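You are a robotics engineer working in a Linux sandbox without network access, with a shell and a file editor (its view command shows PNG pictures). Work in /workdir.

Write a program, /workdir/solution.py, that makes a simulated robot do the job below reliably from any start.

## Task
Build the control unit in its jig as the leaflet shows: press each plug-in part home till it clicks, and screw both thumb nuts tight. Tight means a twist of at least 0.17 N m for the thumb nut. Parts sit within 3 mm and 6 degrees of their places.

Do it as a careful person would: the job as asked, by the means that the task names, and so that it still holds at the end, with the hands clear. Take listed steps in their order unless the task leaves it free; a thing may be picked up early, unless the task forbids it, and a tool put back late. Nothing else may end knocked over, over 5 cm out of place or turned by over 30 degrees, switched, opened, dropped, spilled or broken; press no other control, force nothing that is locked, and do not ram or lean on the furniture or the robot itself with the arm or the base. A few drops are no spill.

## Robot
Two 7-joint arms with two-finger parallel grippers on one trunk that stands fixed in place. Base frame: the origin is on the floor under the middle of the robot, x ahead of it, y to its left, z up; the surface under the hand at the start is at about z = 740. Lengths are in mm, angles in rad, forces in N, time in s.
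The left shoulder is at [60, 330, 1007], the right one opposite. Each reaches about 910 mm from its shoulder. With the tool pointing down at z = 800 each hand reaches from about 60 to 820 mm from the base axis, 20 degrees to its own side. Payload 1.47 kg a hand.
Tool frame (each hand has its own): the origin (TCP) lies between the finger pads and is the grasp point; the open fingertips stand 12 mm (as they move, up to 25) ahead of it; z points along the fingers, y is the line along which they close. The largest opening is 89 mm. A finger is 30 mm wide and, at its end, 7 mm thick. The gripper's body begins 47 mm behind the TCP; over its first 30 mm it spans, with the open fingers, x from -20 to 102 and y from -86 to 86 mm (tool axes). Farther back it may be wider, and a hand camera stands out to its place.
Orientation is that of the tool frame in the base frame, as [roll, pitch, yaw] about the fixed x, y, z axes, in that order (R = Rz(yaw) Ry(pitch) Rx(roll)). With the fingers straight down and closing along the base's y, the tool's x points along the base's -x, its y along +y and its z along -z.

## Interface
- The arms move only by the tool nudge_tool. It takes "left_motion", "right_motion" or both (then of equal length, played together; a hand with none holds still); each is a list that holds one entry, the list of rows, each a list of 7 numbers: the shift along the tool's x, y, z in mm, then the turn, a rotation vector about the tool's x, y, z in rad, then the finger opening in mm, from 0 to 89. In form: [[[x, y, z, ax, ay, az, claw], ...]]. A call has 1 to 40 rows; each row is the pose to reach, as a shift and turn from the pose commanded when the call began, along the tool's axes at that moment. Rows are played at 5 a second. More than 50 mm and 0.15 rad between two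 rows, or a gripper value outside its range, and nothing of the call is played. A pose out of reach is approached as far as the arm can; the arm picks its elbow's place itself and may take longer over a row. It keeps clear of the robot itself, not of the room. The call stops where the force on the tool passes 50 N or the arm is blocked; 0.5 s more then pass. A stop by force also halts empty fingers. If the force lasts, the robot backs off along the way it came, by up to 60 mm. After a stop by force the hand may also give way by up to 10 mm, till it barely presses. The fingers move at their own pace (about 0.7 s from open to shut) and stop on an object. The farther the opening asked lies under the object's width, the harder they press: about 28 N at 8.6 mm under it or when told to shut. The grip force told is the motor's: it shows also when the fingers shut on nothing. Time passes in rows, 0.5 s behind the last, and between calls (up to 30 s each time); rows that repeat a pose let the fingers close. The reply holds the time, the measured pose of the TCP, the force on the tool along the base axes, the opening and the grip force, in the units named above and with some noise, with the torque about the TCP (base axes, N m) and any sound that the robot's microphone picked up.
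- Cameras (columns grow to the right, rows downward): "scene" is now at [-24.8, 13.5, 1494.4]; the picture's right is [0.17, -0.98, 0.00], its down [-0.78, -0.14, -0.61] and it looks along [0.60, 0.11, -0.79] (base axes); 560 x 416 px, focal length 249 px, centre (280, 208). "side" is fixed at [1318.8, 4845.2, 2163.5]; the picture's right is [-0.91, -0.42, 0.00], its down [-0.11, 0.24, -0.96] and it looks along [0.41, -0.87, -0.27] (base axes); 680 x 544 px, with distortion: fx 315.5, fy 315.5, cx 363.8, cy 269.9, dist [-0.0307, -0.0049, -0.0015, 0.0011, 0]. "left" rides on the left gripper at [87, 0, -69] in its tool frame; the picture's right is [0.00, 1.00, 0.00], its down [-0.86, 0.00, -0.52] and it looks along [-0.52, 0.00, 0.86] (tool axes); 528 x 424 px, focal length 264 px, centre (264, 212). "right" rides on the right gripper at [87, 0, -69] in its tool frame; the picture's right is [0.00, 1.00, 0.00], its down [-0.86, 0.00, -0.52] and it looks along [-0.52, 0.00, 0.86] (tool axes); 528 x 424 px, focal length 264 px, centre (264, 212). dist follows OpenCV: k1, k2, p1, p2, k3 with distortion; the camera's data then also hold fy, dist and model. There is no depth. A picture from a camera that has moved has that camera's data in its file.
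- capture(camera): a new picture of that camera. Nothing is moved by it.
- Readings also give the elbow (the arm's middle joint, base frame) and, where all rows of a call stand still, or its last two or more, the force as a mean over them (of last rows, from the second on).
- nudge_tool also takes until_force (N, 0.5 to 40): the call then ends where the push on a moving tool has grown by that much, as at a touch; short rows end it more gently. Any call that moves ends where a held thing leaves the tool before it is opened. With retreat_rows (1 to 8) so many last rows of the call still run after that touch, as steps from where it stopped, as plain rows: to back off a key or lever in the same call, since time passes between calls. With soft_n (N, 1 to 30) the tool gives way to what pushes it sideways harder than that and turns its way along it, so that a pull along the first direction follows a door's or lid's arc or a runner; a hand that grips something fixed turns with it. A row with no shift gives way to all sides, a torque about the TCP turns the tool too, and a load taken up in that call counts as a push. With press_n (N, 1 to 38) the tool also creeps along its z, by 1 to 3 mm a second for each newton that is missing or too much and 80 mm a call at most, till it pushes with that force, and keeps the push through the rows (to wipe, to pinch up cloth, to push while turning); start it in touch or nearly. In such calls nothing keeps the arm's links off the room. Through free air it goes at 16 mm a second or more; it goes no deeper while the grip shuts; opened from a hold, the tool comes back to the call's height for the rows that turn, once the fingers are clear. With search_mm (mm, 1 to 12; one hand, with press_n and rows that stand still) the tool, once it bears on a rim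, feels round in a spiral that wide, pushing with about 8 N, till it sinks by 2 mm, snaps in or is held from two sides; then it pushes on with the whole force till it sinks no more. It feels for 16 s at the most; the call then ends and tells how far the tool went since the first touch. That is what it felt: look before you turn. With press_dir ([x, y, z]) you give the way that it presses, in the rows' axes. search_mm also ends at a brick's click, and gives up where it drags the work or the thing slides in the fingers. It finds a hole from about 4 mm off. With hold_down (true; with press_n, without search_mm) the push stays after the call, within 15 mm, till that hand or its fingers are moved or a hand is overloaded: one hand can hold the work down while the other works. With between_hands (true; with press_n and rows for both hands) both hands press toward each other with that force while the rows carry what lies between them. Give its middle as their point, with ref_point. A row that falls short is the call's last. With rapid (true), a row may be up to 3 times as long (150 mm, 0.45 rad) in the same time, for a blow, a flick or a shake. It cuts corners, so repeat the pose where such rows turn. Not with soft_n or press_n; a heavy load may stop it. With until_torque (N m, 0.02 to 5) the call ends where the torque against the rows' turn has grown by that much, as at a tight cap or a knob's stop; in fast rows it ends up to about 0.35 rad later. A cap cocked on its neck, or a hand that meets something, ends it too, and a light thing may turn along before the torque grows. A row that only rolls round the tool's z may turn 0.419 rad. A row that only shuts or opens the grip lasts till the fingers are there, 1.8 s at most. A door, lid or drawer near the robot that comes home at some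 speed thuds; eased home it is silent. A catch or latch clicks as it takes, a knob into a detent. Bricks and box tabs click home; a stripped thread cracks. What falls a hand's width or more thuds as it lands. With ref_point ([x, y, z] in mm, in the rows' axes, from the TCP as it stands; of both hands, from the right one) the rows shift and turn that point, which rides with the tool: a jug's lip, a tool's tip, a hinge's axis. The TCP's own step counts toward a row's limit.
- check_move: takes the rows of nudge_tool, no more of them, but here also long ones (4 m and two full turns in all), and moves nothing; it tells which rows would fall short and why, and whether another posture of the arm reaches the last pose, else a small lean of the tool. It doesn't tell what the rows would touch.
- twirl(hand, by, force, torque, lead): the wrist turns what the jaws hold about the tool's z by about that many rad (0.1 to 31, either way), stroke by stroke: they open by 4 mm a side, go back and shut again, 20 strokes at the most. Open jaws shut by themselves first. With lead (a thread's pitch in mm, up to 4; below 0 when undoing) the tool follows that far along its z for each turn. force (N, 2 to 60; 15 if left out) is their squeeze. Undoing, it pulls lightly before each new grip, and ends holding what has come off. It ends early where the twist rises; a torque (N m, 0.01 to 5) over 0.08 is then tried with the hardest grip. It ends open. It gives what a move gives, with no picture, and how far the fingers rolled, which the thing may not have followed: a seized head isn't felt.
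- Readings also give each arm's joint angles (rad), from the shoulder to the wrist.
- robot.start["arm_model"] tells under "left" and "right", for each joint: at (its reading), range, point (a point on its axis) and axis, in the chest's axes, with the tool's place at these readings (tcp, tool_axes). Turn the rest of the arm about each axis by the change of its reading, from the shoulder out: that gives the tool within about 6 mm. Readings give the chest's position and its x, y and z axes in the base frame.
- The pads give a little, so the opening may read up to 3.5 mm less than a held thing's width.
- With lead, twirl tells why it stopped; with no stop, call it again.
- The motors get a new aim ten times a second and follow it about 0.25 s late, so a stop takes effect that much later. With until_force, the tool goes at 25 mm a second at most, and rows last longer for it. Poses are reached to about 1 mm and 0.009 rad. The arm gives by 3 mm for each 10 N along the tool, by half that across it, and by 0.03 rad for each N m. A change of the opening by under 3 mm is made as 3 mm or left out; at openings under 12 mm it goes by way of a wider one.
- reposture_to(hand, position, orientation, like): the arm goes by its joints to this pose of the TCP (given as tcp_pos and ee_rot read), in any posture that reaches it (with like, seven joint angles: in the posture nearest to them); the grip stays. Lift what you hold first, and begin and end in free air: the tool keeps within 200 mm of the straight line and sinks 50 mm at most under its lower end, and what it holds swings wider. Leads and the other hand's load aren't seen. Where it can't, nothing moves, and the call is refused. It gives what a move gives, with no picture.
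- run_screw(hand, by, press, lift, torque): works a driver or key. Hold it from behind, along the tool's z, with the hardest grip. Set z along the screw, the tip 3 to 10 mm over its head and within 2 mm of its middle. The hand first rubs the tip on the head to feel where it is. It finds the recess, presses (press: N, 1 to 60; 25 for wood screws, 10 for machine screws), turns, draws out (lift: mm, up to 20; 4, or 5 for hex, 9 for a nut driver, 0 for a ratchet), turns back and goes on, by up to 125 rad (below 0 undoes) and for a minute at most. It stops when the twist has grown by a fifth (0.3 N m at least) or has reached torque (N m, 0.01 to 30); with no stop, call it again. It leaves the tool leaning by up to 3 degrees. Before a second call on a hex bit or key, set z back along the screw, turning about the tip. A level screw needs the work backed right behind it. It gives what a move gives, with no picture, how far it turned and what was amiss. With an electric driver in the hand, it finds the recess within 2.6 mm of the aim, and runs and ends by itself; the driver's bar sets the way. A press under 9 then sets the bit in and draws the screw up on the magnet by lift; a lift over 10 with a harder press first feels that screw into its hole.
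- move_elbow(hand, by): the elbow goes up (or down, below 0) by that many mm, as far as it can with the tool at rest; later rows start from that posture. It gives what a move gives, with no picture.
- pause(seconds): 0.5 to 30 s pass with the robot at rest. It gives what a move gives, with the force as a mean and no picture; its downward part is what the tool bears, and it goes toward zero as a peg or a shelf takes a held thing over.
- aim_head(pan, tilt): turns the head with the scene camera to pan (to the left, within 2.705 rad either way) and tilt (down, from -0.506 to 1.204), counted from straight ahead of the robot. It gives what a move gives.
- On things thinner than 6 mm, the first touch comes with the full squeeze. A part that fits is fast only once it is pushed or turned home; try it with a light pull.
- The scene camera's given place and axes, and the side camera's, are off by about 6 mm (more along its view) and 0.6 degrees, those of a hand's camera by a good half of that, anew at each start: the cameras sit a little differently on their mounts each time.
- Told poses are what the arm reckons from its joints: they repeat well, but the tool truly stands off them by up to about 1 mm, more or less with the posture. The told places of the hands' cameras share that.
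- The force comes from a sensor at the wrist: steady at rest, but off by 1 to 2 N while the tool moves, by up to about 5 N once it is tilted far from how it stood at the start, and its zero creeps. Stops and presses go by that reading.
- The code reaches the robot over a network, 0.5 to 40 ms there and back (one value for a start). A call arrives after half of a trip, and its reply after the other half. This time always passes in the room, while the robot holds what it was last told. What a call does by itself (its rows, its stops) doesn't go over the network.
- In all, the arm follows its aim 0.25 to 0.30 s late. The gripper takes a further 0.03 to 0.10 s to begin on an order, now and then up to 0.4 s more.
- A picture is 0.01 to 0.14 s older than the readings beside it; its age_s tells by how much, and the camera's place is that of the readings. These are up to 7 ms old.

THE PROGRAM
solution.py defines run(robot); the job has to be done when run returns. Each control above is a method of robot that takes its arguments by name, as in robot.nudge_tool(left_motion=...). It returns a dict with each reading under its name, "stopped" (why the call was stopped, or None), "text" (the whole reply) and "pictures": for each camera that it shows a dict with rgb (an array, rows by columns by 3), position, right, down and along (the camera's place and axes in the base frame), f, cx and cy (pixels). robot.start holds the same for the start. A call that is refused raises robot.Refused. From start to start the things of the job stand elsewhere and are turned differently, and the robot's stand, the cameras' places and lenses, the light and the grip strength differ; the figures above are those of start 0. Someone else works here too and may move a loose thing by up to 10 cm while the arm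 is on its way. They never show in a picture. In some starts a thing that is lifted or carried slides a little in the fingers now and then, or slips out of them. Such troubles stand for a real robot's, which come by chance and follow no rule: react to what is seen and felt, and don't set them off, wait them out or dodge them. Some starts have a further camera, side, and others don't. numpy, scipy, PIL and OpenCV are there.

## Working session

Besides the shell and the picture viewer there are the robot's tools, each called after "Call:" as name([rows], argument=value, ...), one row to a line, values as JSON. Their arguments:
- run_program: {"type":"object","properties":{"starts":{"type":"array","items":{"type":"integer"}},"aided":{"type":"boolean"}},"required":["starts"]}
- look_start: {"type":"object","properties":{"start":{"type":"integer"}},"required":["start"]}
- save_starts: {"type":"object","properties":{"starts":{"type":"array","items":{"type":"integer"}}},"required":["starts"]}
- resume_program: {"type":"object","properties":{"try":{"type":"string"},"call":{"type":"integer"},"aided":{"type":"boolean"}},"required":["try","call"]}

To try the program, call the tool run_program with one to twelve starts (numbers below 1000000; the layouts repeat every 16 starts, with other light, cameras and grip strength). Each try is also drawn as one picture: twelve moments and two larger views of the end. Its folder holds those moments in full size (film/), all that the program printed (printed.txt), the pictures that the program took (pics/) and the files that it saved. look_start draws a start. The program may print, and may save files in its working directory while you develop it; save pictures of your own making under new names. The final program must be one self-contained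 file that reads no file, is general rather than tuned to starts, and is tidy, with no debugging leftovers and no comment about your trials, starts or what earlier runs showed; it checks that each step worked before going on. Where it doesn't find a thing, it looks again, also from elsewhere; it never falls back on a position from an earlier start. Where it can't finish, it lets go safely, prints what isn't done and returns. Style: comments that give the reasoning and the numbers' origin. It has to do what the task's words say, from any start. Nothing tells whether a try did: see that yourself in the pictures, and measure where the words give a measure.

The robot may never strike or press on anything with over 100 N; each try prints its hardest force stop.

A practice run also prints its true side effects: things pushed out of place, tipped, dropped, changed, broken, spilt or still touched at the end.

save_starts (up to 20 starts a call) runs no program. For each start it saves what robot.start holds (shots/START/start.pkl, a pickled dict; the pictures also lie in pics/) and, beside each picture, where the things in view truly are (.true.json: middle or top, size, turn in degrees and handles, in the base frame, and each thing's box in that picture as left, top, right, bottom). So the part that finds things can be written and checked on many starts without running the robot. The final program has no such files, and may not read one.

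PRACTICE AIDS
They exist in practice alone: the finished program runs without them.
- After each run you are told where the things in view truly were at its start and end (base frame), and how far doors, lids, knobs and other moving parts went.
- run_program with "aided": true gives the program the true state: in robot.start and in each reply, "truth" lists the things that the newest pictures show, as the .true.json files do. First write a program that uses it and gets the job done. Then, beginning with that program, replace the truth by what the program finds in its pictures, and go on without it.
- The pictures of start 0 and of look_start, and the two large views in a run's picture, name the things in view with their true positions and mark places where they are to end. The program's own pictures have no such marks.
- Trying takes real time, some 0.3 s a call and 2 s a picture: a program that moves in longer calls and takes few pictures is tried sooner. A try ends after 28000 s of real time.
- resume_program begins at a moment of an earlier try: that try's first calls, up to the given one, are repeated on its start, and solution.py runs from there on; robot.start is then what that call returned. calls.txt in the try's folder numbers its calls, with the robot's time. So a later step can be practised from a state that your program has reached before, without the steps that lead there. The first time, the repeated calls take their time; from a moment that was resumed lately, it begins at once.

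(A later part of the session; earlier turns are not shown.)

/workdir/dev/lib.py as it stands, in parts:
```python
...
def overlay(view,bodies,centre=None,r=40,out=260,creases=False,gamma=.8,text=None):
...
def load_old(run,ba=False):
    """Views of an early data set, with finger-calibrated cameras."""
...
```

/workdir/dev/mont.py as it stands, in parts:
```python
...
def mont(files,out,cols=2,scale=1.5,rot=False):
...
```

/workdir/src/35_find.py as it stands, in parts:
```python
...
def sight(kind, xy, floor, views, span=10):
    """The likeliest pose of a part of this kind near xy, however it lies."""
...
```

```bash
cd /workdir; cat src/30_vision.py src/35_find.py
```

```text
# ---------------------------------------------------------------------------
# Seeing: colours propose where a thing is, its edges say exactly where.
# ---------------------------------------------------------------------------
# Ranges of hue (degrees), saturation and brightness (the mat's is 1) of the
# materials, once a picture is balanced on the mat.
COLOURS = {
    "mat": ((190, 214), (0.2, 0.8), (0.25, 2)),
    "blue": ((215, 243), (0.62, 2), (0.25, 9)),
    "purple": ((246, 285), (0.45, 2), (0.2, 9)),
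    "red": ((-18, 9), (0.55, 2), (0.2, 9)),
    "orange": ((10, 31), (0.5, 2), (0.18, 9)),
    "yellow": ((33, 70), (0.42, 2), (0.16, 9)),
    "green": ((95, 165), (0.5, 2), (0.15, 9)),
    "black": (None, (-1, 0.55), (-1, 0.42)),
    "white": (None, (-1, 0.24), (0.85, 9)),
    "grey": (None, (-1, 0.2), (0.4, 9)),
}
MAT_RGB = np.array([0.52, 0.78, 1.0])


def sample(image, pixels):
    flat = pixels.reshape(len(pixels), -1, 2).astype(np.float32)
    values = cv2.remap(image, flat, None, cv2.INTER_LINEAR, borderMode=cv2.BORDER_REPLICATE)
    return values.reshape(pixels.shape[:-1] + image.shape[2:])


class View:
    """One picture, its camera's pose, and the bodies that hide parts of it."""

    def __init__(self, picture, T, blockers=()):
        self.T, self.blockers = T, list(blockers)
        self.f = picture["f"]
        self.centre = np.array([picture["cx"], picture["cy"]]) - 0.5
        self.size = np.array(picture["rgb"].shape[1::-1])
        self.raw = picture["rgb"]
        self.maps = {}

    @property
    def rgb(self):
        """The picture, scaled so that the blue mat has its standard colour."""
        if "rgb" not in self.maps:
            rgb = cv2.GaussianBlur(self.raw.astype(np.float32), (0, 0), 0.6)
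            few = np.ascontiguousarray(rgb[::3, ::3])
            hue, sat, val = cv2.split(cv2.cvtColor(few, cv2.COLOR_RGB2HSV))
            mat = few[(abs(hue - 205) < 18) & (sat > 0.3) & (sat < 0.75) & (val > 70)]
            gain = np.full(3, 1 / 160)
            if len(mat) > 300:
                gain = MAT_RGB / np.median(mat[mat[:, 2] >= np.percentile(mat[:, 2], 30)], 0)
            self.maps["rgb"] = rgb * gain.astype(np.float32)
        return self.maps["rgb"]

    def odds(self, colour):
        """Per pixel: +1 well inside the colour's ranges, -1 well outside."""
        if colour not in self.maps:
            hue, sat, val = cv2.split(cv2.cvtColor(self.rgb, cv2.COLOR_RGB2HSV))
            sat = sat * val / (val + 0.04)        # grain makes dark pixels look tinted
            hues, sats, vals = COLOURS[colour]
            inside = [(sat - sats[0]) / 0.08, (sats[1] - sat) / 0.08,
                      (val - vals[0]) / 0.07, (vals[1] - val) / 0.07]
            if hues:
                off = abs((hue - sum(hues) / 2 + 180) % 360 - 180)
                inside.append(((hues[1] - hues[0]) / 2 - off) / 3)
            self.maps[colour] = np.clip(np.min(inside, 0), -1, 1)
        return self.maps[colour]

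    def within(self, frame):
        """The same view, with its poses told in another frame."""
        other = copy.copy(self)
        other.T = inv(frame) @ self.T
        other.blockers = [(shape, inv(frame) @ T) for shape, T in self.blockers]
        return other

    def pixels(self, points):
        local = (points - self.T[:3, 3]) @ self.T[:3, :3]
        return local[..., :2] / np.maximum(local[..., 2:], 1.0) * self.f + self.centre

    def rays(self, pixels):
        flat = (np.asarray(pixels, float) - self.centre) / self.f
        return flat @ self.T[:3, :2].T + self.T[:3, 2]

    def ground(self, pixels, z):
        rays = self.rays(pixels)
        return self.T[:3, 3] + rays * (z - self.T[2, 3]) / np.minimum(rays[..., 2:], -1e-3)

    def sees(self, points, border=3):
        pixels = self.pixels(points)
        seen = ((pixels > border) & (pixels < self.size - 1 - border)).all(1)
        for shape, T in self.blockers:
            eye = at(inv(T), self.T[:3, 3])
            seen &= shape.cast(eye, at(inv(T), points) - eye)[0] > 0.997
        return seen


def outline(shape, T, view, spacing=2.5, creases=False):
    """Visible points on a body's contours: place, outward normal in the
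    picture, and the solid they belong to."""
    eye = at(inv(T), view.T[:3, 3])
    a, b, left, right = shape.edges.transpose(1, 0, 2)
    facing = [(side * (eye - a)).sum(1) > 0 for side in (left, right)]
    contour = facing[0] != facing[1]
    wanted = contour | (creases & facing[0] & ((left * right).sum(1) < 0.5))
    length = np.minimum(norm(view.pixels(at(T, b)) - view.pixels(at(T, a))), 600) * wanted
    ends = np.cumsum(length)
    marks = np.arange(spacing / 2, ends[-1], spacing)
    edge = np.searchsorted(ends, marks)
    along = (b - a)[edge]
    local = b[edge] - along * ((ends[edge] - marks) / length[edge])[:, None]
    ray = local - eye
    out = unit(np.cross(along, ray))
    out *= np.sign((out * (left + right)[edge]).sum(1))[:, None]
    out *= norm(ray)[:, None] / view.f            # about one pixel
    count = len(local)
    depth, solid = shape.cast(eye, np.vstack([ray + 0.05 * out, ray + 1.2 * out]))
    colours = np.array(shape.colours + ["air"])
    owner = shape.owners[edge]
    keep = depth[:count] > 0.997
    keep &= ~contour[edge] | (colours[solid[count:]] != colours[owner]) | creases
    points, out = at(T, local[keep]), out[keep] @ T[:3, :3].T
    seen = view.sees(np.vstack([points - 1.5 * out, points + 1.5 * out])).reshape(2, -1).all(0)
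    normals = unit(out[seen] @ view.T[:3, :2])
    return points[seen], normals, np.where(contour[edge], owner, -1)[keep][seen]


def find_edges(view, pixels, normals, colours, reach):
    """Search along the normals for the likeliest step of colour. Returns its
    offset in pixels and a weight from 0 (nothing there) to 1."""
    steps = np.arange(-reach - 1.5, reach + 1.6, 0.5)
    line = pixels[:, None] + steps[:, None] * normals[:, None]
    side = (normals[:, ::-1] * [1, -1])[:, None]
    profile = sum(sample(view.rgb, line + k * side) for k in (-1, 0, 1)) / 3
    slope = norm(profile[:, 2:] - profile[:, :-2])
    before, peak, after = slope[:, :-2], slope[:, 1:-1], slope[:, 2:]
    steps = steps[2:-2]
    strength = peak / (peak + 0.07)               # 0.07 a pixel: a faint but true edge
    score = np.log(peak + 0.02) - 0.8 * (steps / reach) ** 2
    for colour in set(colours) & set(COLOURS):
        # The body's own colour should end at the step.
        own = colours == colour
        score[own] += 0.25 * np.cumsum(sample(view.odds(colour), line[own]), 1)[:, 2:-2]
    crest = (peak >= before) & (peak > after)
    best = (np.arange(len(pixels)), np.where(crest, score, -99).argmax(1))
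    bend = np.maximum(2 * peak - before - after, 1e-6)[best]
    offset = steps[best[1]] + np.clip(0.25 * (after - before)[best] / bend, -0.25, 0.25)
    return offset, strength[best] ** 2 * crest[best]


class Fit:
    """The pose that lays a body's contours on the edges in the views.

    slack holds how far the pose may be off along and about the axes of the
    views' frame; reaches is the search range (pixels) of each round."""

    def __init__(self, shape, T, views, slack, reaches=(4, 3, 2, 1.5), spacing=2.5,
                 creases=False):
        shapes = shape if isinstance(shape, list) else [shape] * len(views)
        stiffness, moved = np.diag(1 / np.square(slack)), np.zeros(6)
        self.T, self.support, self.count = T, 0.0, 0
        for reach in reaches:
            pivot = at(self.T, shapes[0].middle)
            rows = [self._measure(s, view, pivot, reach, spacing, creases)
                    for s, view in zip(shapes, views)]
            slopes, offsets, weights = (np.concatenate(column) for column in zip(*rows))
            if len(offsets) < 8:
                self.support = 0.0
                return
            step = np.zeros(6)
            for scale in np.geomspace(reach, max(0.2 * reach, 0.45), 4):
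                trust = weights / (1 + ((offsets - slopes @ step) / scale) ** 2) ** 2
                normal = slopes.T @ (slopes * trust[:, None]) + stiffness
                step = np.linalg.solve(normal, slopes.T @ (trust * offsets) - stiffness @ moved)
            moved += step
            self.T = pose(step[:3]) @ about(pivot, turn(step[3:])) @ self.T
            # support: the share of the contour that lies on a clear edge
            self.support = np.mean(weights * np.exp(-((offsets - slopes @ step) / 0.8) ** 2))
            self.count = len(offsets)

    def _measure(self, shape, view, pivot, reach, spacing, creases):
        points, normals, owners = outline(shape, self.T, view, spacing, creases)
        if not len(points):
            return np.zeros((0, 6)), np.zeros(0), np.zeros(0)
        pixels = view.pixels(points)
        colours = np.array(shape.colours + ["crease"])[owners]
        offsets, weights = find_edges(view, pixels, normals, colours, reach)
        shift = np.stack([((view.pixels(points + 0.01 * axis) - pixels) * normals).sum(1) * 100
                          for axis in (X, Y, Z)], 1)
        return np.c_[shift, np.cross(points - pivot, shift)], offsets, weights


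class Plan:
    """A grid over the bench, on which the views are laid together."""

    def __init__(self, low, high, cell):
        axes = [np.arange(a, b, cell) for a, b in zip(low[:2], high[:2])]
        self.cell, self.xy = cell, np.stack(np.meshgrid(*axes, indexing="ij"), -1)

    def points(self, z):
        return np.dstack([self.xy, np.broadcast_to(z, self.xy.shape[:2])])

    def blend(self, views, z, image_of, hidden=()):
        """The mean over the views of image_of(view) at height z; 0 where unseen.
        Near and steep views count most."""
        points, total, weight = self.points(z), 0.0, 1e-3
        for view in views:
            free = np.zeros(view.size[::-1], np.float32)
            free[2:-2, 2:-2] = 1
            for shape, T in view.blockers + list(hidden):
                for corners in shape.corners:
                    pixels = np.clip(view.pixels(at(T, corners)), -20000, 20000).astype(np.int32)
                    cv2.fillConvexPoly(free, cv2.convexHull(pixels), 0)
            pixels, to_eye = view.pixels(points), view.T[:3, 3] - points
            share = sample(cv2.erode(free, np.ones((5, 5))), pixels) * unit(to_eye)[..., 2] ** 6
            total, weight = total + share * sample(image_of(view), pixels), weight + share
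        return (total / weight).astype(np.float32)

    def colour(self, views, z, colour, hidden=()):
        return self.blend(views, z, lambda view: view.odds(colour), hidden)

    def peaks(self, values, least, spacing):
        """Places of the local maxima, highest first."""
        values, found = values.copy(), []
        while values.max() > least and len(found) < 30:
            found.append(self.xy[np.unravel_index(values.argmax(), values.shape)])
            values[norm(self.xy - found[-1]) < spacing] = least
        return found


def best_views(views, point, count, border=25):
    seeing = [view for view in views if view.sees(np.array([point]), border)[0]]
    return sorted(seeing, key=lambda view: norm(view.T[:3, 3] - point))[:count]


FLAT_SLACK = (5, 5, 1, 0.001, 0.001, 0.05)


def find_large(shape, views, plan, table, height, yaws):
    """Match the top view of a large thing, with mat around it, against the
    plan; its edges then decide between the best matches."""
    half = int(shape.radius / plan.cell) + 5
    grid = Plan([-half * plan.cell] * 2, [(half + 0.5) * plan.cell] * 2, plan.cell).points(0)
    colours = sorted(set(shape.colours) & set(COLOURS))
    maps = {colour: np.pad(plan.colour(views, table + height, colour), half)
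            for colour in colours + ["mat"]}
    matches = []
    for yaw in yaws:
        solid = shape.cast(1e5 * Z, grid.reshape(-1, 3) @ turn(yaw * Z) - 1e5 * Z)[1]
        labels = np.array(shape.colours + ["air"])[solid].reshape(grid.shape[:2])
        body = (labels != "air").astype(np.uint8)
        labels[cv2.dilate(body, np.ones((9, 9))) > body] = "mat"
        score = sum(cv2.matchTemplate(maps[c], (labels == c).astype(np.float32), cv2.TM_CCORR)
                    / np.sqrt((labels == c).sum() + 1) for c in maps)
        matches += [(score[tuple(np.round((xy - plan.xy[0, 0]) / plan.cell).astype(int))],
                     pose([*xy, table], turn(yaw * Z)))
                    for xy in plan.peaks(score, score.max() * 0.7, 100)[:2]]
    fits = []
    for T in distinct(matches, 4, 40, 0.5):
        chosen = best_views(views, at(T, shape.middle), 5)
        if chosen:
            fits.append(Fit(shape, T, chosen, FLAT_SLACK, (9, 6, 4, 2, 1.5), 6, True))
    return max(fits, key=lambda fit: fit.support, default=None)


def distinct(matches, count, distance, angle):
    """The poses of the best (score, pose) matches that differ from each other."""
    kept = []
    for _, T in sorted(matches, key=lambda match: -match[0]):
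        if all(np.greater(apart(T, other), (distance, angle)).any() for other in kept):
            kept.append(T)
        if len(kept) == count:
            break
    return kept


def paint(shape, T, view, pixels):
    """The colour that the body shows at each of a grid of pixels."""
    solid = shape.cast(at(inv(T), view.T[:3, 3]), view.rays(pixels.reshape(-1, 2)) @ T[:3, :3])[1]
    return np.array(shape.colours + ["air"])[solid].reshape(pixels.shape[:2])


class Patch:
    """A square of one view around a small part, about 28 cells to the part."""

    def __init__(self, shape, middle, view, span=0.0):
        self.shape, self.view, self.half = shape, view, 17
        self.centre = view.pixels(middle)
        across = unit(np.cross(middle - view.T[:3, 3], view.T[:3, :2].T))
        self.step = norm(view.pixels(middle + shape.radius * across) - self.centre).max() / 14
        self.extra = int(np.ceil(1.5 * span * 14 / shape.radius))
        wide = self._grid(self.half + self.extra)
        along = unit(view.rays(wide.reshape(-1, 2))) * norm(middle - view.T[:3, 3])
        self.seen = view.sees(view.T[:3, 3] + along).reshape(wide.shape[:2])
        self.odds = {colour: sample(view.odds(colour), wide) * self.seen
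                     for colour in set(shape.colours) & set(COLOURS)}

    def _grid(self, half):
        steps = np.arange(-half, half + 1) * self.step
        return self.centre + np.stack(np.meshgrid(steps, steps), -1)

    def match(self, T):
        """For each shift, the cells that have the part's colours less those
        that haven't, and the part's area. Its main colour should also stop
        at its outline and at its labels, holes and bare metal."""
        labels = paint(self.shape, T, self.view, self._grid(self.half))
        known = np.isin(labels, list(self.odds))
        rim = (cv2.dilate((labels != "air").astype(np.uint8), np.ones((5, 5))) > 0) & ~known
        masks = [(odds, labels == colour) for colour, odds in self.odds.items()]
        masks.append((-np.maximum(self.odds[self.shape.colours[0]], 0), rim))
        return sum(cv2.matchTemplate(odds, mask.astype(np.float32), cv2.TM_CCORR)
                   for odds, mask in masks), known.sum()

    def shifts(self, points):
        return (self.view.pixels(points) - self.centre) / self.step + self.extra


LOOSE_SLACK = (3, 3, 2, 0.15, 0.15, 0.2)


class Sighting(Fit):
    """A fit of a small part, rated by its edges and its colours together."""

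    def __init__(self, kind, T, views, slack=LOOSE_SLACK, reaches=(4, 3, 2, 1.5)):
        super().__init__(kind.shape, T, views, slack, reaches, 2.0)
        self.kind, self.middle = kind, at(self.T, kind.shape.middle)
        matches = [Patch(kind.shape, self.middle, view).match(self.T) for view in views]
        self.colour = sum(score[0, 0] for score, _ in matches) / max(sum(a for _, a in matches), 1)
        self.rating = self.support + 0.5 * self.colour


def orientations(kind, rests):
    for rest in rests:
        standing = abs(rest[2, 2]) > 0.5
        full = 1 if standing and kind.round else 180 if standing or kind.two_way else 360
        for yaw in np.radians(np.arange(0, full, 15)):
            yield turn(yaw * Z) @ rest


def match_poses(kind, rotations, middle, floor, views, span):
    """The best place within span of middle for each rotation, as (score, pose)."""
    shape = kind.shape
    patches = [Patch(shape, middle, view, span + 6) for view in views]
    steps = np.linspace(-span, span, 2 * int(span / 1.2) + 1)
    offsets = np.stack(np.meshgrid(steps, steps, [0, 3, 6, 10]), -1).reshape(len(steps), -1, 3)
    matches = []
    for R in rotations:
        resting = floor - ((shape.points - shape.middle) @ R[2]).min()
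        places = offsets + [middle[0], middle[1], resting]
        score = -offsets[..., 2] * len(views)     # most parts lie on the floor
        for patch in patches:
            score = score + sample(patch.match(pose(middle - R @ shape.middle, R))[0],
                                   patch.shifts(places))
        best = np.unravel_index(score.argmax(), score.shape)
        matches.append((score[best], pose(places[best] - R @ shape.middle, R)))
    return matches


def sight(kind, xy, floor, views, span=10):
    """The likeliest pose of a part of this kind near xy, however it lies."""
    middle = np.array([*xy[:2], floor + kind.body.min() / 2])
    found = []
    for rests, count, doubt in ((kind.rests, 5, 0.0), (kind.rare, 3, 0.04)):
        matches = match_poses(kind, orientations(kind, rests), middle, floor, views, span)
        for T in distinct(matches, count, 8, 0.4):
            found.append(Sighting(kind, T, views))
            found[-1].rating -= doubt
    best = max(found, key=lambda sighting: sighting.rating)
    if best.colour < 0:
        return best
    # It may lean on something, and its two ends may look much alike.
    leans = [turn(0.4 * towards(yaw)) @ best.T[:3, :3] for yaw in np.arange(8) * np.pi / 4]
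    rivals = distinct(match_poses(kind, leans, best.middle, floor, views, 4), 2, 8, 0.4)
    best = max([best] + [Sighting(kind, T, views) for T in rivals], key=lambda s: s.rating)
    swaps = [np.pi * X] * (not kind.two_way) + [np.pi / 2 * Z] * ("relay" in kind.name)
    rivals = [best.T @ about(-Z * kind.body[2] / 2, turn(swap)) for swap in [0 * X] + swaps]
    return max((Sighting(kind, T, views, reaches=(2, 1.5)) for T in rivals), key=lambda s: s.rating)
```

```bash
cd /workdir; cat dev/lib.py dev/collect_head.py dev/base0.py dev/kin0.py dev/collect.py dev/fing.py dev/t1.py; ls runs runs/*
```

```text
import glob,os,pickle,sys,time,json
for _f in sorted(glob.glob('/workdir/src/*.py')):
    exec(compile(open(_f).read(),_f,'exec'))
sys.path.insert(0,'/workdir/dev')
from mont import mont
np.set_printoptions(suppress=True,precision=2,linewidth=170)
def told_cam(p): return pose(p['position'],Rotation.from_matrix(np.array([p['right'],p['down'],p['along']]).T).as_matrix())
def told_tool(r,h): return pose(r[h+'_tcp_pos'],Rotation.from_euler('xyz',r[h+'_ee_rot']).as_matrix())
def overlay(view,bodies,centre=None,r=40,out=260,creases=False,gamma=.8,text=None):
    if centre is None: c=view.size/2; rx,ry=view.size/2; s=out/(2*rx)
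    else: c=view.pixels(np.asarray(centre,float)); rx=ry=r; s=out/(2*r)
    M=np.array([[s,0,-(c[0]-rx)*s],[0,s,-(c[1]-ry)*s]])
    im=cv2.warpAffine((255*(view.raw[...,::-1]/255.)**gamma).astype(np.uint8),M,(int(2*rx*s),int(2*ry*s)),flags=cv2.INTER_CUBIC)
    for sh,T in bodies:
        P,_,_=outline(sh,T,view,4/s,creases)
        for u in view.pixels(P):
            x,y=np.round(M@[*u,1]).astype(int)
            if 0<=x<im.shape[1]-1 and 0<=y<im.shape[0]: im[y,x:x+1]=(255,0,255) if im[y,x].mean()>110 else (0,255,0)
    if text: cv2.putText(im,text,(2,11),0,0.38,(0,255,255),1)
    return im
def refine_shape(make,p0,groups,creases=False,its=6,reach=(3,2,2,1.5,1.5,1.5),sig=1.0,verbose=True):
    """make(p)->Shape or func(view); groups: list of [T,views,slack]; joint Gauss-Newton on sizes and poses."""
    names=list(p0); p=np.array([p0[k] for k in names],float); pi=p.copy()
    for it in range(its):
        cache={}
        def shapes(v):
            key=getattr(v,'key',None)
            if key not in cache:
                mk=lambda q:(make(dict(zip(names,q))) if key is None else make(dict(zip(names,q)),key))
                base=mk(p); S=Shape(base); dv=[(np.vstack([c for _,c in mk(p+.01*np.eye(len(p))[i])])-S.points)/.01 for i in range(len(p))]
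                cache[key]=S,np.array(dv)
            return cache[key]
        H=np.eye(len(p))/sig**2; g=-(p-pi)/sig**2; sup=[]
        for G in groups:
            T,views,slack=G[:3]
            F=Fit([shapes(v)[0] for v in views],T,views,slack,(reach[it],reach[it]),2.0,creases); G[0]=T=F.T; sup.append(F.support)
            A=[];B=[];O=[];W=[]
            for v in views:
                S,dv=shapes(v); P,N,own=outline(S,T,v,2.0,creases)
                if len(P)<3: continue
                J,o,w=F._measure(S,v,at(T,S.middle),reach[it],2.0,creases)
                L=at(inv(T),P); a,b=S.edges[:,0],S.edges[:,1]; ab=b-a
                t=np.clip(((L@ab.T)-(a*ab).sum(1))/(ab**2).sum(1),0,1)
                d2=(L**2).sum(1)[:,None]-2*L@a.T+(a**2).sum(1)-2*t*((L@ab.T)-(a*ab).sum(1))+t*t*(ab**2).sum(1)
                d2+=((own[:,None]>=0)&(own[:,None]!=S.owners))*9
                e=d2.argmin(1); t=t[np.arange(len(e)),e][:,None]
                so=np.repeat(np.arange(len(S.corners)),[len(c) for c in S.corners])
                ue,back=np.unique(e,return_inverse=True)
                idx=lambda q:(norm(q[ue][:,None]-S.points)+(so!=S.owners[ue][:,None])).argmin(1)[back]
                D=dv[:,idx(a)]*(1-t)+dv[:,idx(b)]*t
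                A.append(np.einsum('knj,nj->nk',D,J[:,:3]@T[:3,:3]));B.append(J);O.append(o);W.append(w/(1+(o/(.4*reach[it]))**2)**2)
            if not A: continue
            A,B,O,W=map(np.concatenate,(A,B,O,W))
            Hb=np.linalg.inv(B.T@(B*W[:,None])+np.diag(1/np.square(slack))); AB=A.T@(B*W[:,None])
            H+=A.T@(A*W[:,None])-AB@Hb@AB.T; g+=A.T@(W*O)-AB@Hb@(B.T@(W*O))
        p+=np.linalg.solve(H,g)*1.3
    sd=np.sqrt(np.diag(np.linalg.inv(H)))
    if verbose: print(' '.join(f'{k}={v:.2f}'+('?' if s>.25 else '') for k,v,s in zip(names,p,sd)),'| support',np.round(sup,2))
    return dict(zip(names,p))
def load_old(run,ba=False):
    """Views of an early data set, with finger-calibrated cameras."""
    D=pickle.load(open(f'/workdir/runs/{run}/data.pkl','rb')); V=[]; gaps={}
    pics=[e for e in D['pics'] if e['cam']!='scene']
    for h in ('left','right'):
        for e,g in zip([e for e in pics if e['cam']==h and e['tag']=='finger'],(88.9,60.1,29.9,12.1)): e['g']=g
    for e in pics: e.setdefault('g',e['read'].get(e['cam']+'_finger_gap',60.1))
    for k,h in enumerate(('left','right')):
        E=[e for e in pics if e['cam']==h]; M=CAMERA
        if ba: d=pickle.load(open(f'/workdir/runs/{run}/ba.pkl','rb'))[0]; M=CAMERA@pose(d[k,:3],turn(d[k,3:6]))
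        C=E[:6] if 'small' not in E[0]['tag'] else E[-6:]
        F=Fit([fingers(e['g']) for e in C],np.eye(4),[View(e['pic'],M,[(knuckles(e['g']),np.eye(4))]) for e in C],[9,9,9]+([1e-5]*3 if ba else [.005,1e-5,.005]),(14,10,6,4,2,1.5))
        M=inv(F.T)@M
        for e in E:
            tool=told_cam(e['pic'])@inv(CAMERA); v=View(e['pic'],tool@M,[(fingers(e['g']),tool),(knuckles(e['g']),tool)]); v.tag=e['tag']; v.hand=h; v.tool=tool; v.e=e; V.append(v)
    return D,V
def ortho_dev(v,F,z,ext,s=3):
    xs=np.arange(ext[0],ext[1],1/s); ys=np.arange(ext[3],ext[2],-1/s); G=np.stack(np.meshgrid(xs,ys),-1)
    u=v.pixels(at(F,np.dstack([G,np.full(G.shape[:2],z)]))).astype(np.float32)
    im=cv2.remap(np.ascontiguousarray(v.raw[...,::-1]),u,None,cv2.INTER_CUBIC); im=(255*(im/255.)**.75).astype(np.uint8)
    for x in range(int(np.ceil(ext[0]/20))*20,int(ext[1]),20):
        cv2.putText(im,str(x),(int((x-ext[0])*s)-10,10),0,.33,(0,255,255),1)
        for y in range(int(np.ceil(ext[2]/20))*20,int(ext[3]),20):
            cv2.drawMarker(im,(int((x-ext[0])*s),int((ext[3]-y)*s)),(255,0,255),0,5)
            cv2.putText(im,str(y),(0,int((ext[3]-y)*s)+4),0,.33,(0,255,255),1)
    return im
import sys
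import os,time
def look_pose(t,dist,yaw,off):
    R=down(yaw)@Rot.from_euler('y',np.radians(22.2)-off).as_matrix()
    eye=np.array(t,float)+dist*np.array([np.cos(yaw)*np.sin(off),np.sin(yaw)*np.sin(off),np.cos(off)])
    return eye-R@CAM_P,R
PARK={'left':[330,480,1000],'right':[330,-430,1000]}
def run(robot):
    sys.stdout=open('log.txt','w',buffering=1); b=B(robot); t0=time.time(); things={}
    def N(h,rows,**k):
        b.last=robot.nudge_tool(**{h+'_motion':[[[float(x) for x in r] for r in rows]]},**k); return b.last
    def look(h,t,dist,yaw,off,tag,g=60):
        rep(b,h,*look_pose(t,dist,np.radians(yaw),np.radians(off)))
        N(h,[[0,0,0,0,0,0,g]])
        r=b.cap(h,tag)
        tr=r['truth']['things'] if isinstance(r['truth'],dict) else r['truth']
        for x in tr: things[(x['name'],tuple(np.round(np.array(x['centre'])/6)))]=x
import numpy as np, pickle, json
from scipy.spatial.transform import Rotation as Rot
def pose(r,h):
    return np.array(r[h+'_tcp_pos'],float), Rot.from_euler('xyz',r[h+'_ee_rot']).as_matrix()
CAM_P=np.array([87,0,-69.]); 
CAM_R=np.array([[0,1,0],[-0.8556,0,-0.5176],[-0.5176,0,0.8556]]).T
def cam_pose(eye,target,down):
    a=np.array(target,float)-eye; a/=np.linalg.norm(a)
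    d=np.array(down,float); d-=a*(a@d); d/=np.linalg.norm(d)
    Rc=np.array([np.cross(d,a),d,a]).T
    R=Rot.from_matrix(Rc@CAM_R.T).as_matrix()
    return np.array(eye)-R@CAM_P,R
class B:
    def __init__(s,robot):
        s.r=robot; s.last=robot.start; s.pics=[]
    def move(s,h,p,R,g=89,step=40,**k):
        p0,R0=pose(s.last,h)
        d=R0.T@(np.array(p)-p0); w=Rot.from_matrix(R0.T@R).as_rotvec()
        n=int(max(1,np.ceil(np.linalg.norm(d)/step),np.ceil(np.linalg.norm(w)/0.14)))
        rows=[[*(d*i/n),*(w*i/n),g] for i in range(1,n+1)]
        s.last=s.r.nudge_tool(**{h+'_motion':[[[float(x) for x in r] for r in rows]]},**k)
        p1,R1=pose(s.last,h)
        print('move',h,np.round(p,1),'err',np.round(p1-p,1),np.round(Rot.from_matrix(R1@R.T).as_rotvec(),3),s.last['stopped'],s.last[h+'_joint angles'])
        return s.last
    def cap(s,h,tag=''):
        r=s.r.capture(camera=h)
        s.pics.append(dict(tag=tag,cam=h,pic=r['pictures'][h],read={k:v for k,v in s.last.items() if k not in ('pictures','truth','text')}))
        return r
    def save(s):
        pickle.dump(s.pics,open('pics.pkl','wb'))
class Kin:
    def __init__(s,m,chest):
        s.at=np.array(m['at']); s.lim=np.array(m['range']); s.pt=np.array(m['point'])+chest
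        s.ax=np.array(m['axis']); s.ax/=np.linalg.norm(s.ax,axis=1)[:,None]
        s.p=np.array(m['tcp'])+chest; s.R=Rot.from_matrix(np.array(m['tool_axes']).T).as_matrix()
    def fk(s,q):
        Rs=Rot.from_rotvec(s.ax*(q-s.at)[:,None]).as_matrix()
        R=np.eye(3);t=np.zeros(3);A=[];P=[]
        for i in range(7):
            A.append(R@s.ax[i]);P.append(R@s.pt[i]+t)
            t=t+R@(s.pt[i]-Rs[i]@s.pt[i]);R=R@Rs[i]
        return R@s.p+t,R@s.R,np.array(A),np.array(P)
    def ik(s,p,R,q0=None):
        best=None
        az=np.arctan2(p[1]-s.pt[0,1],p[0]-s.pt[0,0])*s.ax[0,2]
        for q7 in ((-2,0,2) if q0 is None else (0,)):
            q=np.array([az,0,0,1.2,0,1.2,q7]) if q0 is None else np.array(q0)
            for it in range(60):
                p1,R1,A,P=s.fk(q)
                e=np.r_[(p-p1)/300,Rot.from_matrix(R@R1.T).as_rotvec()]
                J=np.vstack([np.cross(A,p1-P).T/300,A.T]); J[:,2]*=0.1
                dq=J.T@np.linalg.solve(J@J.T+1e-4*np.eye(6),e); dq[2]*=0.1
                q=np.clip(q+dq*min(1,0.5/(abs(dq).max()+1e-9)),s.lim[:,0]+.03,s.lim[:,1]-.03)
                if abs(e).max()<1e-4: return q
        return None
def rep(b,h,p,R):
    k=Kin(b.r.start['arm_model'][h],np.array(b.r.start['chest position']))
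    p=np.array(p,float)
    q=k.ik(p,R)
    try:
        b.last=b.r.reposture_to(hand=h,position=p.tolist(),orientation=Rot.from_matrix(R).as_euler('xyz').tolist(),**({} if q is None else dict(like=q.tolist())))
    except b.r.Refused as e:
        print('refused',e); return
    p1,R1=pose(b.last,h)
    print('rep',h,b.last['time_s'],np.round(p,1),'err',np.round(p1-p,1),np.round(Rot.from_matrix(R1@R.T).as_rotvec(),3),b.last['stopped'],b.last[h+'_joint angles'],None if q is None else np.round(q,2))
def down(yaw):
    c,s=np.cos(yaw),np.sin(yaw)
    return np.array([[c,s,0],[s,-c,0],[0,0,-1.]]).T
import os,time
def look_pose(t,dist,yaw,off):
    R=down(yaw)@Rot.from_euler('y',np.radians(22.2)-off).as_matrix()
    eye=np.array(t,float)+dist*np.array([np.cos(yaw)*np.sin(off),np.sin(yaw)*np.sin(off),np.cos(off)])
    return eye-R@CAM_P,R
PARK={'left':[330,480,1000],'right':[330,-430,1000]}
def run(robot):
    b=B(robot); t0=time.time(); things={}
    def N(h,rows,**k):
        b.last=robot.nudge_tool(**{h+'_motion':[[[float(x) for x in r] for r in rows]]},**k); return b.last
    def look(h,t,dist,yaw,off,tag):
        rep(b,h,*look_pose(t,dist,np.radians(yaw),np.radians(off)))
        N(h,[[0,0,0,0,0,0,60]])
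        r=b.cap(h,tag)
        tr=r['truth']['things'] if isinstance(r['truth'],dict) else r['truth']
        for x in tr: things[(x['name'],tuple(np.round(np.array(x['centre'])/6)))]=x
    for h in PARK: rep(b,h,PARK[h],down(0))
    b.cap('scene','scene')
    for x,y,yaw in ((450,-270,90),(450,-60,90),(660,-60,90),(680,-270,90),(560,-200,0),(680,-220,-90),(680,-20,-90),(450,-20,-90),(450,-220,-90)):
        look('right',[x,y,740],280,yaw,12,'survey')
    rep(b,'right',PARK['right'],down(0))
    for x,y,yaw in ((470,560,90),(700,560,90),(660,300,90),(660,100,90),(450,100,90),(450,300,90),(540,240,0),(450,220,-90),(650,260,-90),(700,540,-90),(480,520,-90)):
        look('left',[x,y,740],280,yaw,12,'survey')
    look('left',[830,170,820],330,150,50,'leaf')
    rep(b,'left',[500,250,950],down(1.5))
    T=list(things.values())
    for h in ('left','right'):
        mine=[t for t in T if (t['centre'][1]>30)==(h=='left')]
        mine.sort(key=lambda t:(t['centre'][0]>570,t['centre'][1]*(1 if t['centre'][0]>570 else -1)))
        for yaw in (100,-100):
            for t in mine:
                big=max(t['size'])>100
                look(h,[*t['centre'][:2],745],240 if big else 205,yaw,22,'close '+t['name'])
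            mine.reverse()
            p,R=pose(b.last,h); rep(b,h,[min(p[0],620),p[1],950],R)
        rep(b,h,PARK[h],down(0))
    pickle.dump(dict(pics=b.pics,things=T,start=robot.start),open('data.pkl','wb'))
    print('\n'*60,len(T),'real',time.time()-t0)
from lib import *
def plate(y0,y1,w,lo,hi,r):
    xz=[(s*(w/2-r*(1-np.cos(a))),hi-r*(1-np.sin(a))) for s in (-1,1) for a in (0,np.pi/4,np.pi/2)]+[(s*w/2,lo) for s in (-1,1)]
    return np.array([(x,y,z) for x,z in xz for y in (y0,y1)])
def make(p,gap):
    tip=np.sqrt(55**2-(gap/2-9)**2)-29.2; S=[]
    for s in (-1,1):
        g=gap/2*(1+p['k']/50)+p['g']
        S+=[('black',plate(s*g,s*(g+p['t0']),p['w0'],tip-42,tip+p['e0'],p['r0'])),('black',plate(s*(g+p['t0']),s*(g+p['t1']),p['w1'],tip-44,tip,p['r1'])),
            ('black',plate(s*(g+p['t1']),s*(g+p['t2']),p['w2'],tip-44,tip+p['e2'],p['r2']))]
    return S
def links(gap):
    tip=np.sqrt(55**2-(gap/2-9)**2)-29.2
    return Shape([('x',box(0,0,33,200,-47,tip-37))])
mount=pose([87,0,-69],Rotation.from_euler('xyz',[-.5435,0,np.pi/2]).as_matrix())
def mk(e,g,T):
    v=View(e['pic'],T,[(links(g),np.eye(4))]); v.key=g; return v
groups=[]
D5=pickle.load(open('runs/005_start0/data.pkl','rb'));D6=pickle.load(open('runs/006_start0/data.pkl','rb'))
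for h in ('left','right'):
    groups.append([np.eye(4),[mk(e,e['read'][h+'_finger_gap'],mount) for e in D6['pics'][25:] if e['cam']==h],[9]*3+[.01]*3])
for s in (16,17,18):
    D=pickle.load(open(f'runs/004_start{s}/data.pkl','rb')); d,Pc,Rc=pickle.load(open(f'runs/004_start{s}/ba.pkl','rb'))
    for k,h in enumerate(('left','right')):
        E=[e for e in D['pics'] if e['cam']==h]; true=mount@pose(d[k,:3],turn(d[k,3:6]))
        groups.append([np.eye(4),[mk(e,60.1,true) for e in E[1:5]]+[mk({'pic':D['start']['pictures'][h]},88.9,true)],[9]*3+[.002]*3])
p=dict(g=0.2,k=0,t0=2,t1=6.8,t2=14,w0=30,w1=32,w2=14,e0=-1,e2=-8.6,r0=3,r1=3,r2=6)
for G in groups: G[0]=Fit([Shape(make(p,v.key)) for v in G[1]],G[0],G[1],G[2],(14,10,6,4,2)).T
p=refine_shape(make,p,groups,sig=.5)
for T,V,_ in groups:
    S=[Shape(make(p,v.key)) for v in V]; o=''
    for sl in (1e-4,.01,.1):
        F=Fit(S,pose(at(T,[0,0,15])-[0,0,15]),V,[9]*3+[sl]*3,(2,1.5,1.5),1.5); o+=f"{at(F.T,[0,0,20])-[0,0,20]} {rotvec(F.T)*1e3 if sl>1e-3 else ''} {F.support:.2f} | "
    print(o)
from lib import *
ims=[];P=[]
for s in (16,17,18):
    D,V=load_old(f'004_start{s}'); V=[v for v in V if v.tag=='survey']; t0=time.time()
    plan=Plan((250,-480),(950,850),4); B={}
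    for n,sh,h,yaws in (('jig',JIG,10,np.arange(-120,-59,5)),('tray',TRAY,6,np.arange(-120,-59,5)),('board',BOARD,8,np.arange(0,360,6)),('cover',COVER,41,np.arange(0,360,6))):
        F=find_large(sh,V,plan,740,h,np.radians(yaws)); B[n]=F.T; print(s,n,F.T[:3,3],np.degrees(heading(F.T[:3,0])).round(1),round(F.support,2),round(time.time()-t0,1))
    plan=Plan((300,-420),(880,430),1.5); c=B['tray'][:3,3]
    pl=Plan(c-[150,190,0],c+[150,190,0],1.)
    ims+=[np.clip(pl.blend(V,z,lambda v:v.rgb[...,1])*230-60,0,255).astype(np.uint8)[::-1,::-1] for z in (757,788)]
mont([cv2.cvtColor(i,8) for i in ims[::2]+ims[1::2]],'v/a.png',3,1.2)
runs:
002_start0
003_start0
004_start16
004_start17
004_start18
005_start0
006_start0

runs/002_start0:
calls.txt
film
film.png
pics
pics.pkl
printed.txt
solution.py

runs/003_start0:
calls.txt
film
film.png
pics
pics.pkl
printed.txt
solution.py

runs/004_start16:
ba.pkl
calls.txt
data.pkl
film
film.png
pics
printed.txt
solution.py

runs/004_start17:
ba.pkl
calls.txt
data.pkl
film
film.png
pics
printed.txt
solution.py

runs/004_start18:
ba.pkl
calls.txt
data.pkl
film
film.png
pics
printed.txt
solution.py

runs/005_start0:
ba.pkl
calls.txt
data.pkl
film
film.png
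log.txt
pics
printed.txt
solution.py

runs/006_start0:
calls.txt
data.pkl
film
film.png
log.txt
pics
printed.txt
solution.py
```

View /workdir/start0/pics/000_scene.png

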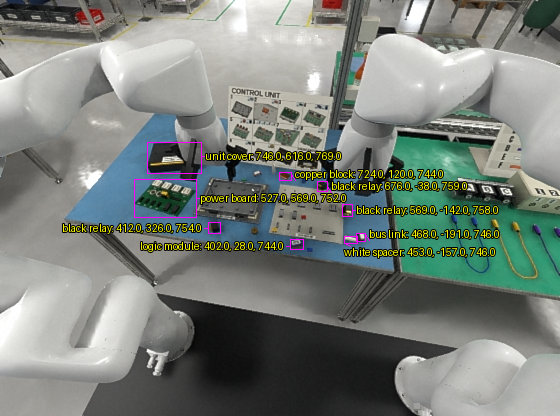

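View /workdir/v/a.png

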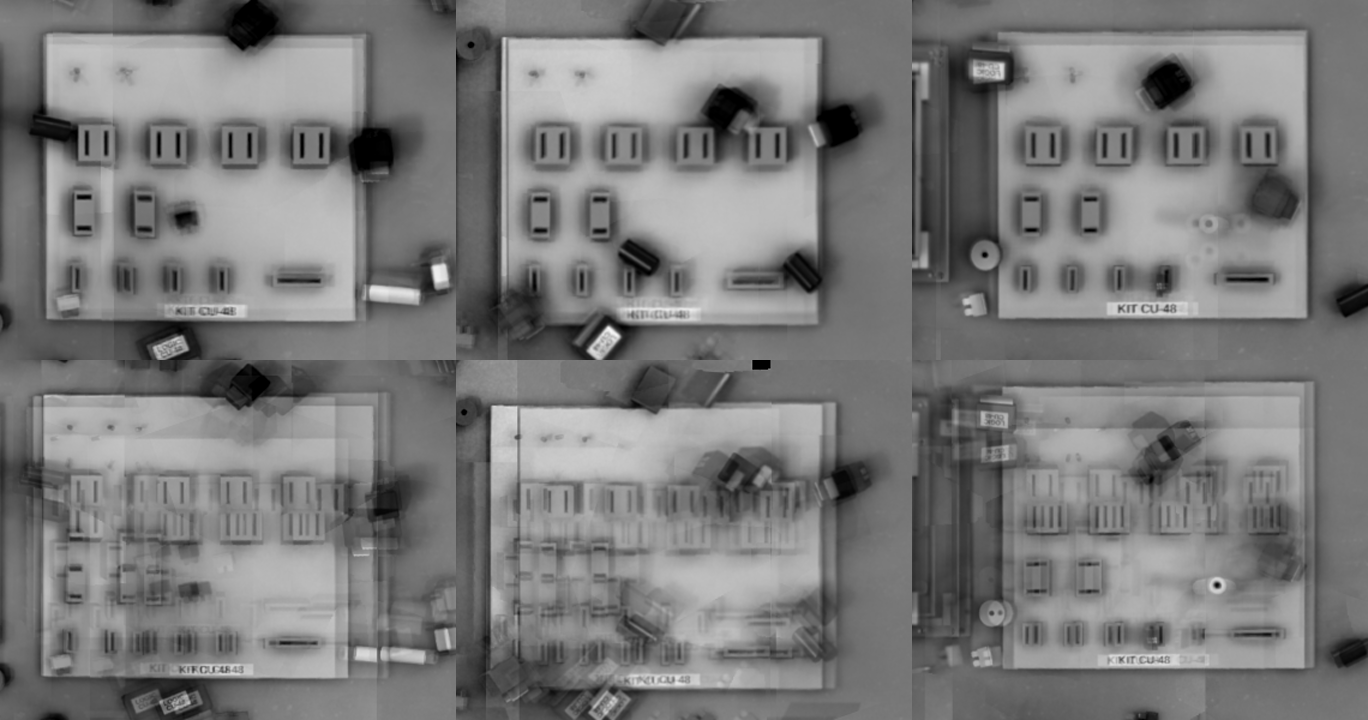

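```bash
cd /workdir; cat > /tmp/a.py <<'E'
import sys; sys.path.insert(0,'/workdir/dev')
from lib import *
D,V=load_old('004_start16')
for t in D['things']: print({k:v for k,v in t.items() if k not in ('box','boxes')})
ims=[]
for s in (16,17,18):
    D=pickle.load(open(f'runs/004_start{s}/data.pkl','rb'))
    ims+=[e['pic']['rgb'][...,::-1] for e in D['pics'] if e['tag']=='leaf']
mont(ims,'v/a.png',3,1,1)
E
python /tmp/a.py; cat dev/mont.py
```

```text
{'name': 'copper block', 'centre': [724.0, 120.0, 744.0], 'size': [40.0, 30.0, 8.0], 'yaw': -114.0, 'tilt': 0, 'foot_top_z': [740.0, 748.0]}
{'name': 'power board', 'centre': [527.0, 569.0, 752.0], 'size': [196.0, 138.0, 24.0], 'yaw': -99.0, 'tilt': 0, 'foot_top_z': [740.0, 764.0]}
{'name': 'unit cover', 'centre': [747.0, 615.0, 769.0], 'size': [210.0, 154.0, 58.0], 'yaw': -73.0, 'tilt': 0, 'foot_top_z': [740.0, 798.0]}
{'name': 'white spacer', 'centre': [453.0, -157.0, 746.0], 'size': [14.0, 14.0, 42.0], 'yaw': 174.0, 'tilt': 90, 'foot_top_z': [737.0, 756.0]}
{'name': 'white spacer', 'centre': [738.0, 170.0, 761.0], 'size': [14.0, 14.0, 42.0], 'yaw': 84.0, 'tilt': 0, 'foot_top_z': [740.0, 782.0]}
{'name': 'black relay', 'centre': [412.0, 326.0, 754.0], 'size': [28.0, 28.0, 35.0], 'yaw': 117.0, 'tilt': 90, 'foot_top_z': [740.0, 768.0]}
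{'name': 'orange relay', 'centre': [703.0, -208.0, 754.0], 'size': [28.0, 28.0, 35.0], 'yaw': 108.0, 'tilt': 90, 'foot_top_z': [740.0, 768.0]}
{'name': 'black relay', 'centre': [676.0, -38.0, 759.0], 'size': [28.0, 28.0, 35.0], 'yaw': 0.0, 'tilt': 100, 'foot_top_z': [740.0, 778.0]}
{'name': 'black relay', 'centre': [569.0, -142.0, 758.0], 'size': [28.0, 28.0, 35.0], 'yaw': -84.0, 'tilt': 89, 'foot_top_z': [740.0, 775.0]}
{'name': 'yellow fuse', 'centre': [442.0, 111.0, 748.0], 'size': [5.0, 19.0, 19.0], 'yaw': -170.0, 'tilt': 90, 'foot_top_z': [746.0, 751.0]}
{'name': 'red fuse', 'centre': [515.0, 15.0, 748.0], 'size': [5.0, 19.0, 19.0], 'yaw': -168.0, 'tilt': 90, 'foot_top_z': [746.0, 751.0]}
{'name': 'green fuse', 'centre': [668.0, 286.0, 746.0], 'size': [5.0, 19.0, 19.0], 'yaw': 0.0, 'tilt': 75, 'foot_top_z': [738.0, 754.0]}
{'name': 'blue fuse', 'centre': [386.0, -21.0, 742.0], 'size': [5.0, 19.0, 19.0], 'yaw': -173.0, 'tilt': 90, 'foot_top_z': [740.0, 745.0]}
{'name': 'bus link', 'centre': [468.0, -192.0, 746.0], 'size': [12.0, 31.0, 22.0], 'yaw': 100.0, 'tilt': 90, 'foot_top_z': [740.0, 752.0]}
{'name': 'bus link', 'centre': [711.0, 235.0, 746.0], 'size': [12.0, 31.0, 22.0], 'yaw': -138.0, 'tilt': 90, 'foot_top_z': [740.0, 752.0]}
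{'name': 'logic module', 'centre': [402.0, 28.0, 744.0], 'size': [40.0, 9.0, 34.0], 'yaw': 112.0, 'tilt': 90, 'foot_top_z': [740.0, 749.0]}
{'name': 'blue capacitor', 'centre': [590.0, 128.0, 755.0], 'size': [18.0, 18.0, 32.0], 'yaw': -12.0, 'tilt': 90, 'foot_top_z': [744.0, 766.0]}
import sys,cv2,numpy as np
def mont(files,out,cols=2,scale=1.5,rot=False):
    ims=[]
    for f in files:
        im=cv2.imread(f) if isinstance(f,str) else f
        if rot: im=im[::-1,::-1]
        im=cv2.resize(im,None,fx=scale,fy=scale,interpolation=cv2.INTER_CUBIC if scale>1 else cv2.INTER_AREA)
        if isinstance(f,str): cv2.putText(im,f.split('/')[-1][:-4],(3,14),0,0.5,(0,255,255),1)
        ims.append(im)
    H=max(i.shape[0] for i in ims);W=max(i.shape[1] for i in ims)
    ims=[cv2.copyMakeBorder(i,0,H-i.shape[0],0,W-i.shape[1],0) for i in ims]
    while len(ims)%cols: ims.append(np.zeros_like(ims[0]))
    cv2.imwrite(out,np.vstack([np.hstack(ims[i:i+cols]) for i in range(0,len(ims),cols)]))
if __name__=='__main__':
    mont(sys.argv[5:],sys.argv[1],int(sys.argv[2]),float(sys.argv[3]),sys.argv[4]=='1')
```

View /workdir/v/a.png

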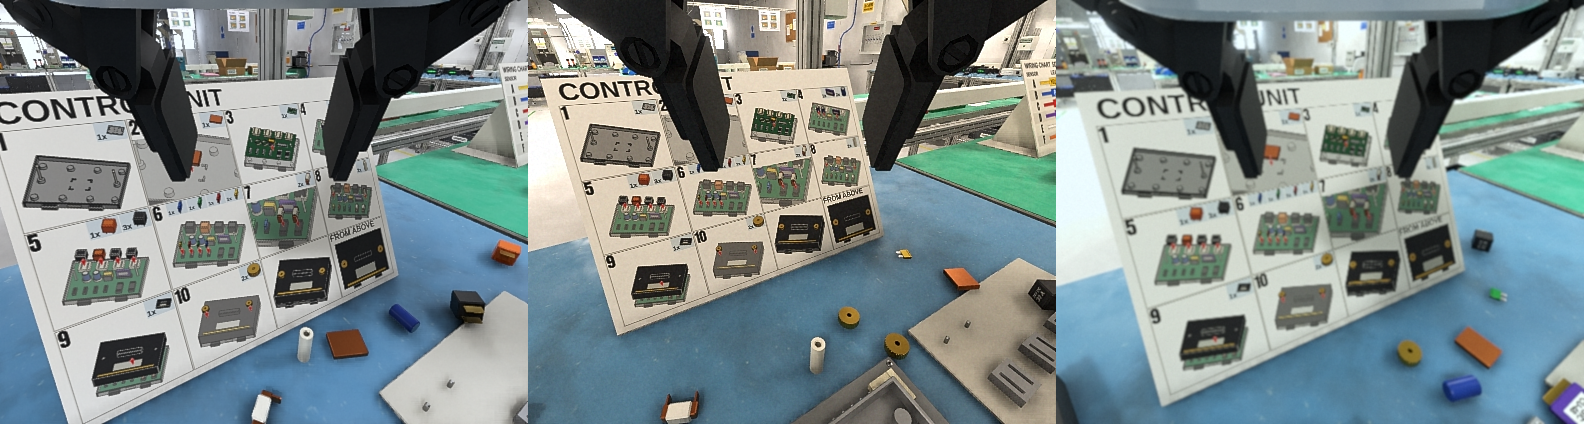

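```bash
cd /workdir; ls -la v | head -20
```

```text
total 7280
drwxr-xr-x 2 agent agent    4096 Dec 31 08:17 .
drwxr-xr-x 9 agent agent    4096 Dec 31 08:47 ..
-rw-r--r-- 1 agent agent 1183235 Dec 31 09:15 a.png
-rw-r--r-- 1 agent agent 3191184 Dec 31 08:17 b.png
-rw-r--r-- 1 agent agent 3067756 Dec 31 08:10 scenes.png
```

```bash
cd /workdir; cat > /tmp/a.py <<'E'
import sys; sys.path.insert(0,'/workdir/dev')
from lib import *
ims=[]
for s in (16,17,18):
    D,V=load_old(f'004_start{s}')
    for h in ('left','right'):
        G=np.array([np.median(v.raw[::7,::7].reshape(-1,3)/np.maximum(v.rgb[::7,::7].reshape(-1,3),1e-3),0) for v in V if v.hand==h])
        M=np.array([v.raw.mean() for v in V if v.hand==h])
        print(s,h,np.median(G,0),'val pct',np.percentile(G[:,2],[0,10,50,90,100]),'r/b',np.percentile(G[:,0]/G[:,2],[0,10,50,90,100]),'mean',np.percentile(M,[0,50,100]))
    t=[t for t in D['things'] if t['name']=='logic module'][0]
    C=[v for v in V if v.tag=='close logic module']
    t0=time.time(); S=sight(MODULE,np.array(t['centre']),t['foot_top_z'][0],C); print(t,S.middle,S.support,S.colour,time.time()-t0)
    ims+=[overlay(v,[(MODULE.shape,S.T)],S.middle,40,240) for v in C]
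mont(ims,'v/a.png',6,1)
E
python /tmp/a.py
```

```text
16 left [185.52 184.21 182.74] val pct [159.04 166.64 182.74 201.05 215.99] r/b [0.97 0.98 1.02 1.05 1.07] mean [103.86 122.74 138.82]
16 right [178.92 170.   165.56] val pct [140.62 148.34 165.56 174.31 176.77] r/b [1.05 1.06 1.08 1.16 1.19] mean [ 98.26 110.29 123.02]
{'name': 'logic module', 'centre': [402.0, 28.0, 744.0], 'size': [40.0, 9.0, 34.0], 'yaw': 112.0, 'tilt': 90, 'foot_top_z': [740.0, 749.0]} [401.31  28.32 747.78] 0.29575854179827366 0.36237351323517275 0.3947596549987793
17 left [166.81 155.59 140.01] val pct [121.53 128.22 140.01 159.66 168.79] r/b [1.14 1.16 1.18 1.23 1.24] mean [ 86.08 104.79 126.42]
17 right [165.06 154.4  141.01] val pct [124.02 128.94 141.01 153.6  159.35] r/b [1.12 1.13 1.16 1.2  1.21] mean [ 87.35 104.1  121.81]
{'name': 'logic module', 'centre': [467.0, 0.0, 749.0], 'size': [40.0, 9.0, 34.0], 'yaw': -41.0, 'tilt': 96, 'foot_top_z': [740.0, 757.0]} [466.29   1.59 747.28] 0.30362793815873107 0.18497137800246424 0.37763214111328125
18 left [203.33 203.52 189.51] val pct [154.93 176.1  189.51 211.6  228.05] r/b [1.   1.03 1.06 1.1  1.11] mean [114.71 132.72 149.43]
18 right [207.32 210.03 199.78] val pct [169.15 179.77 199.78 212.37 220.64] r/b [0.99 1.01 1.03 1.09 1.13] mean [117.43 133.15 159.16]
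{'name': 'logic module', 'centre': [595.0, 35.0, 749.0], 'size': [40.0, 9.0, 34.0], 'yaw': -92.0, 'tilt': 90, 'foot_top_z': [740.0, 759.0]} [594.52  34.47 753.47] 0.2386699197366214 0.1330511040157742 0.3722703456878662
```

View /workdir/v/a.png

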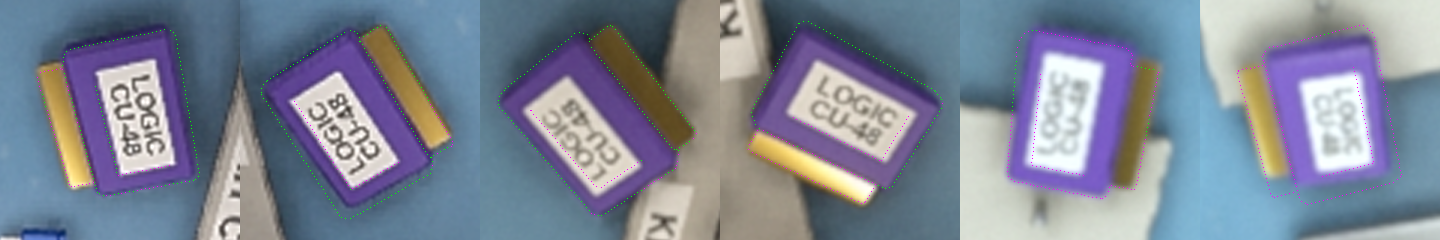

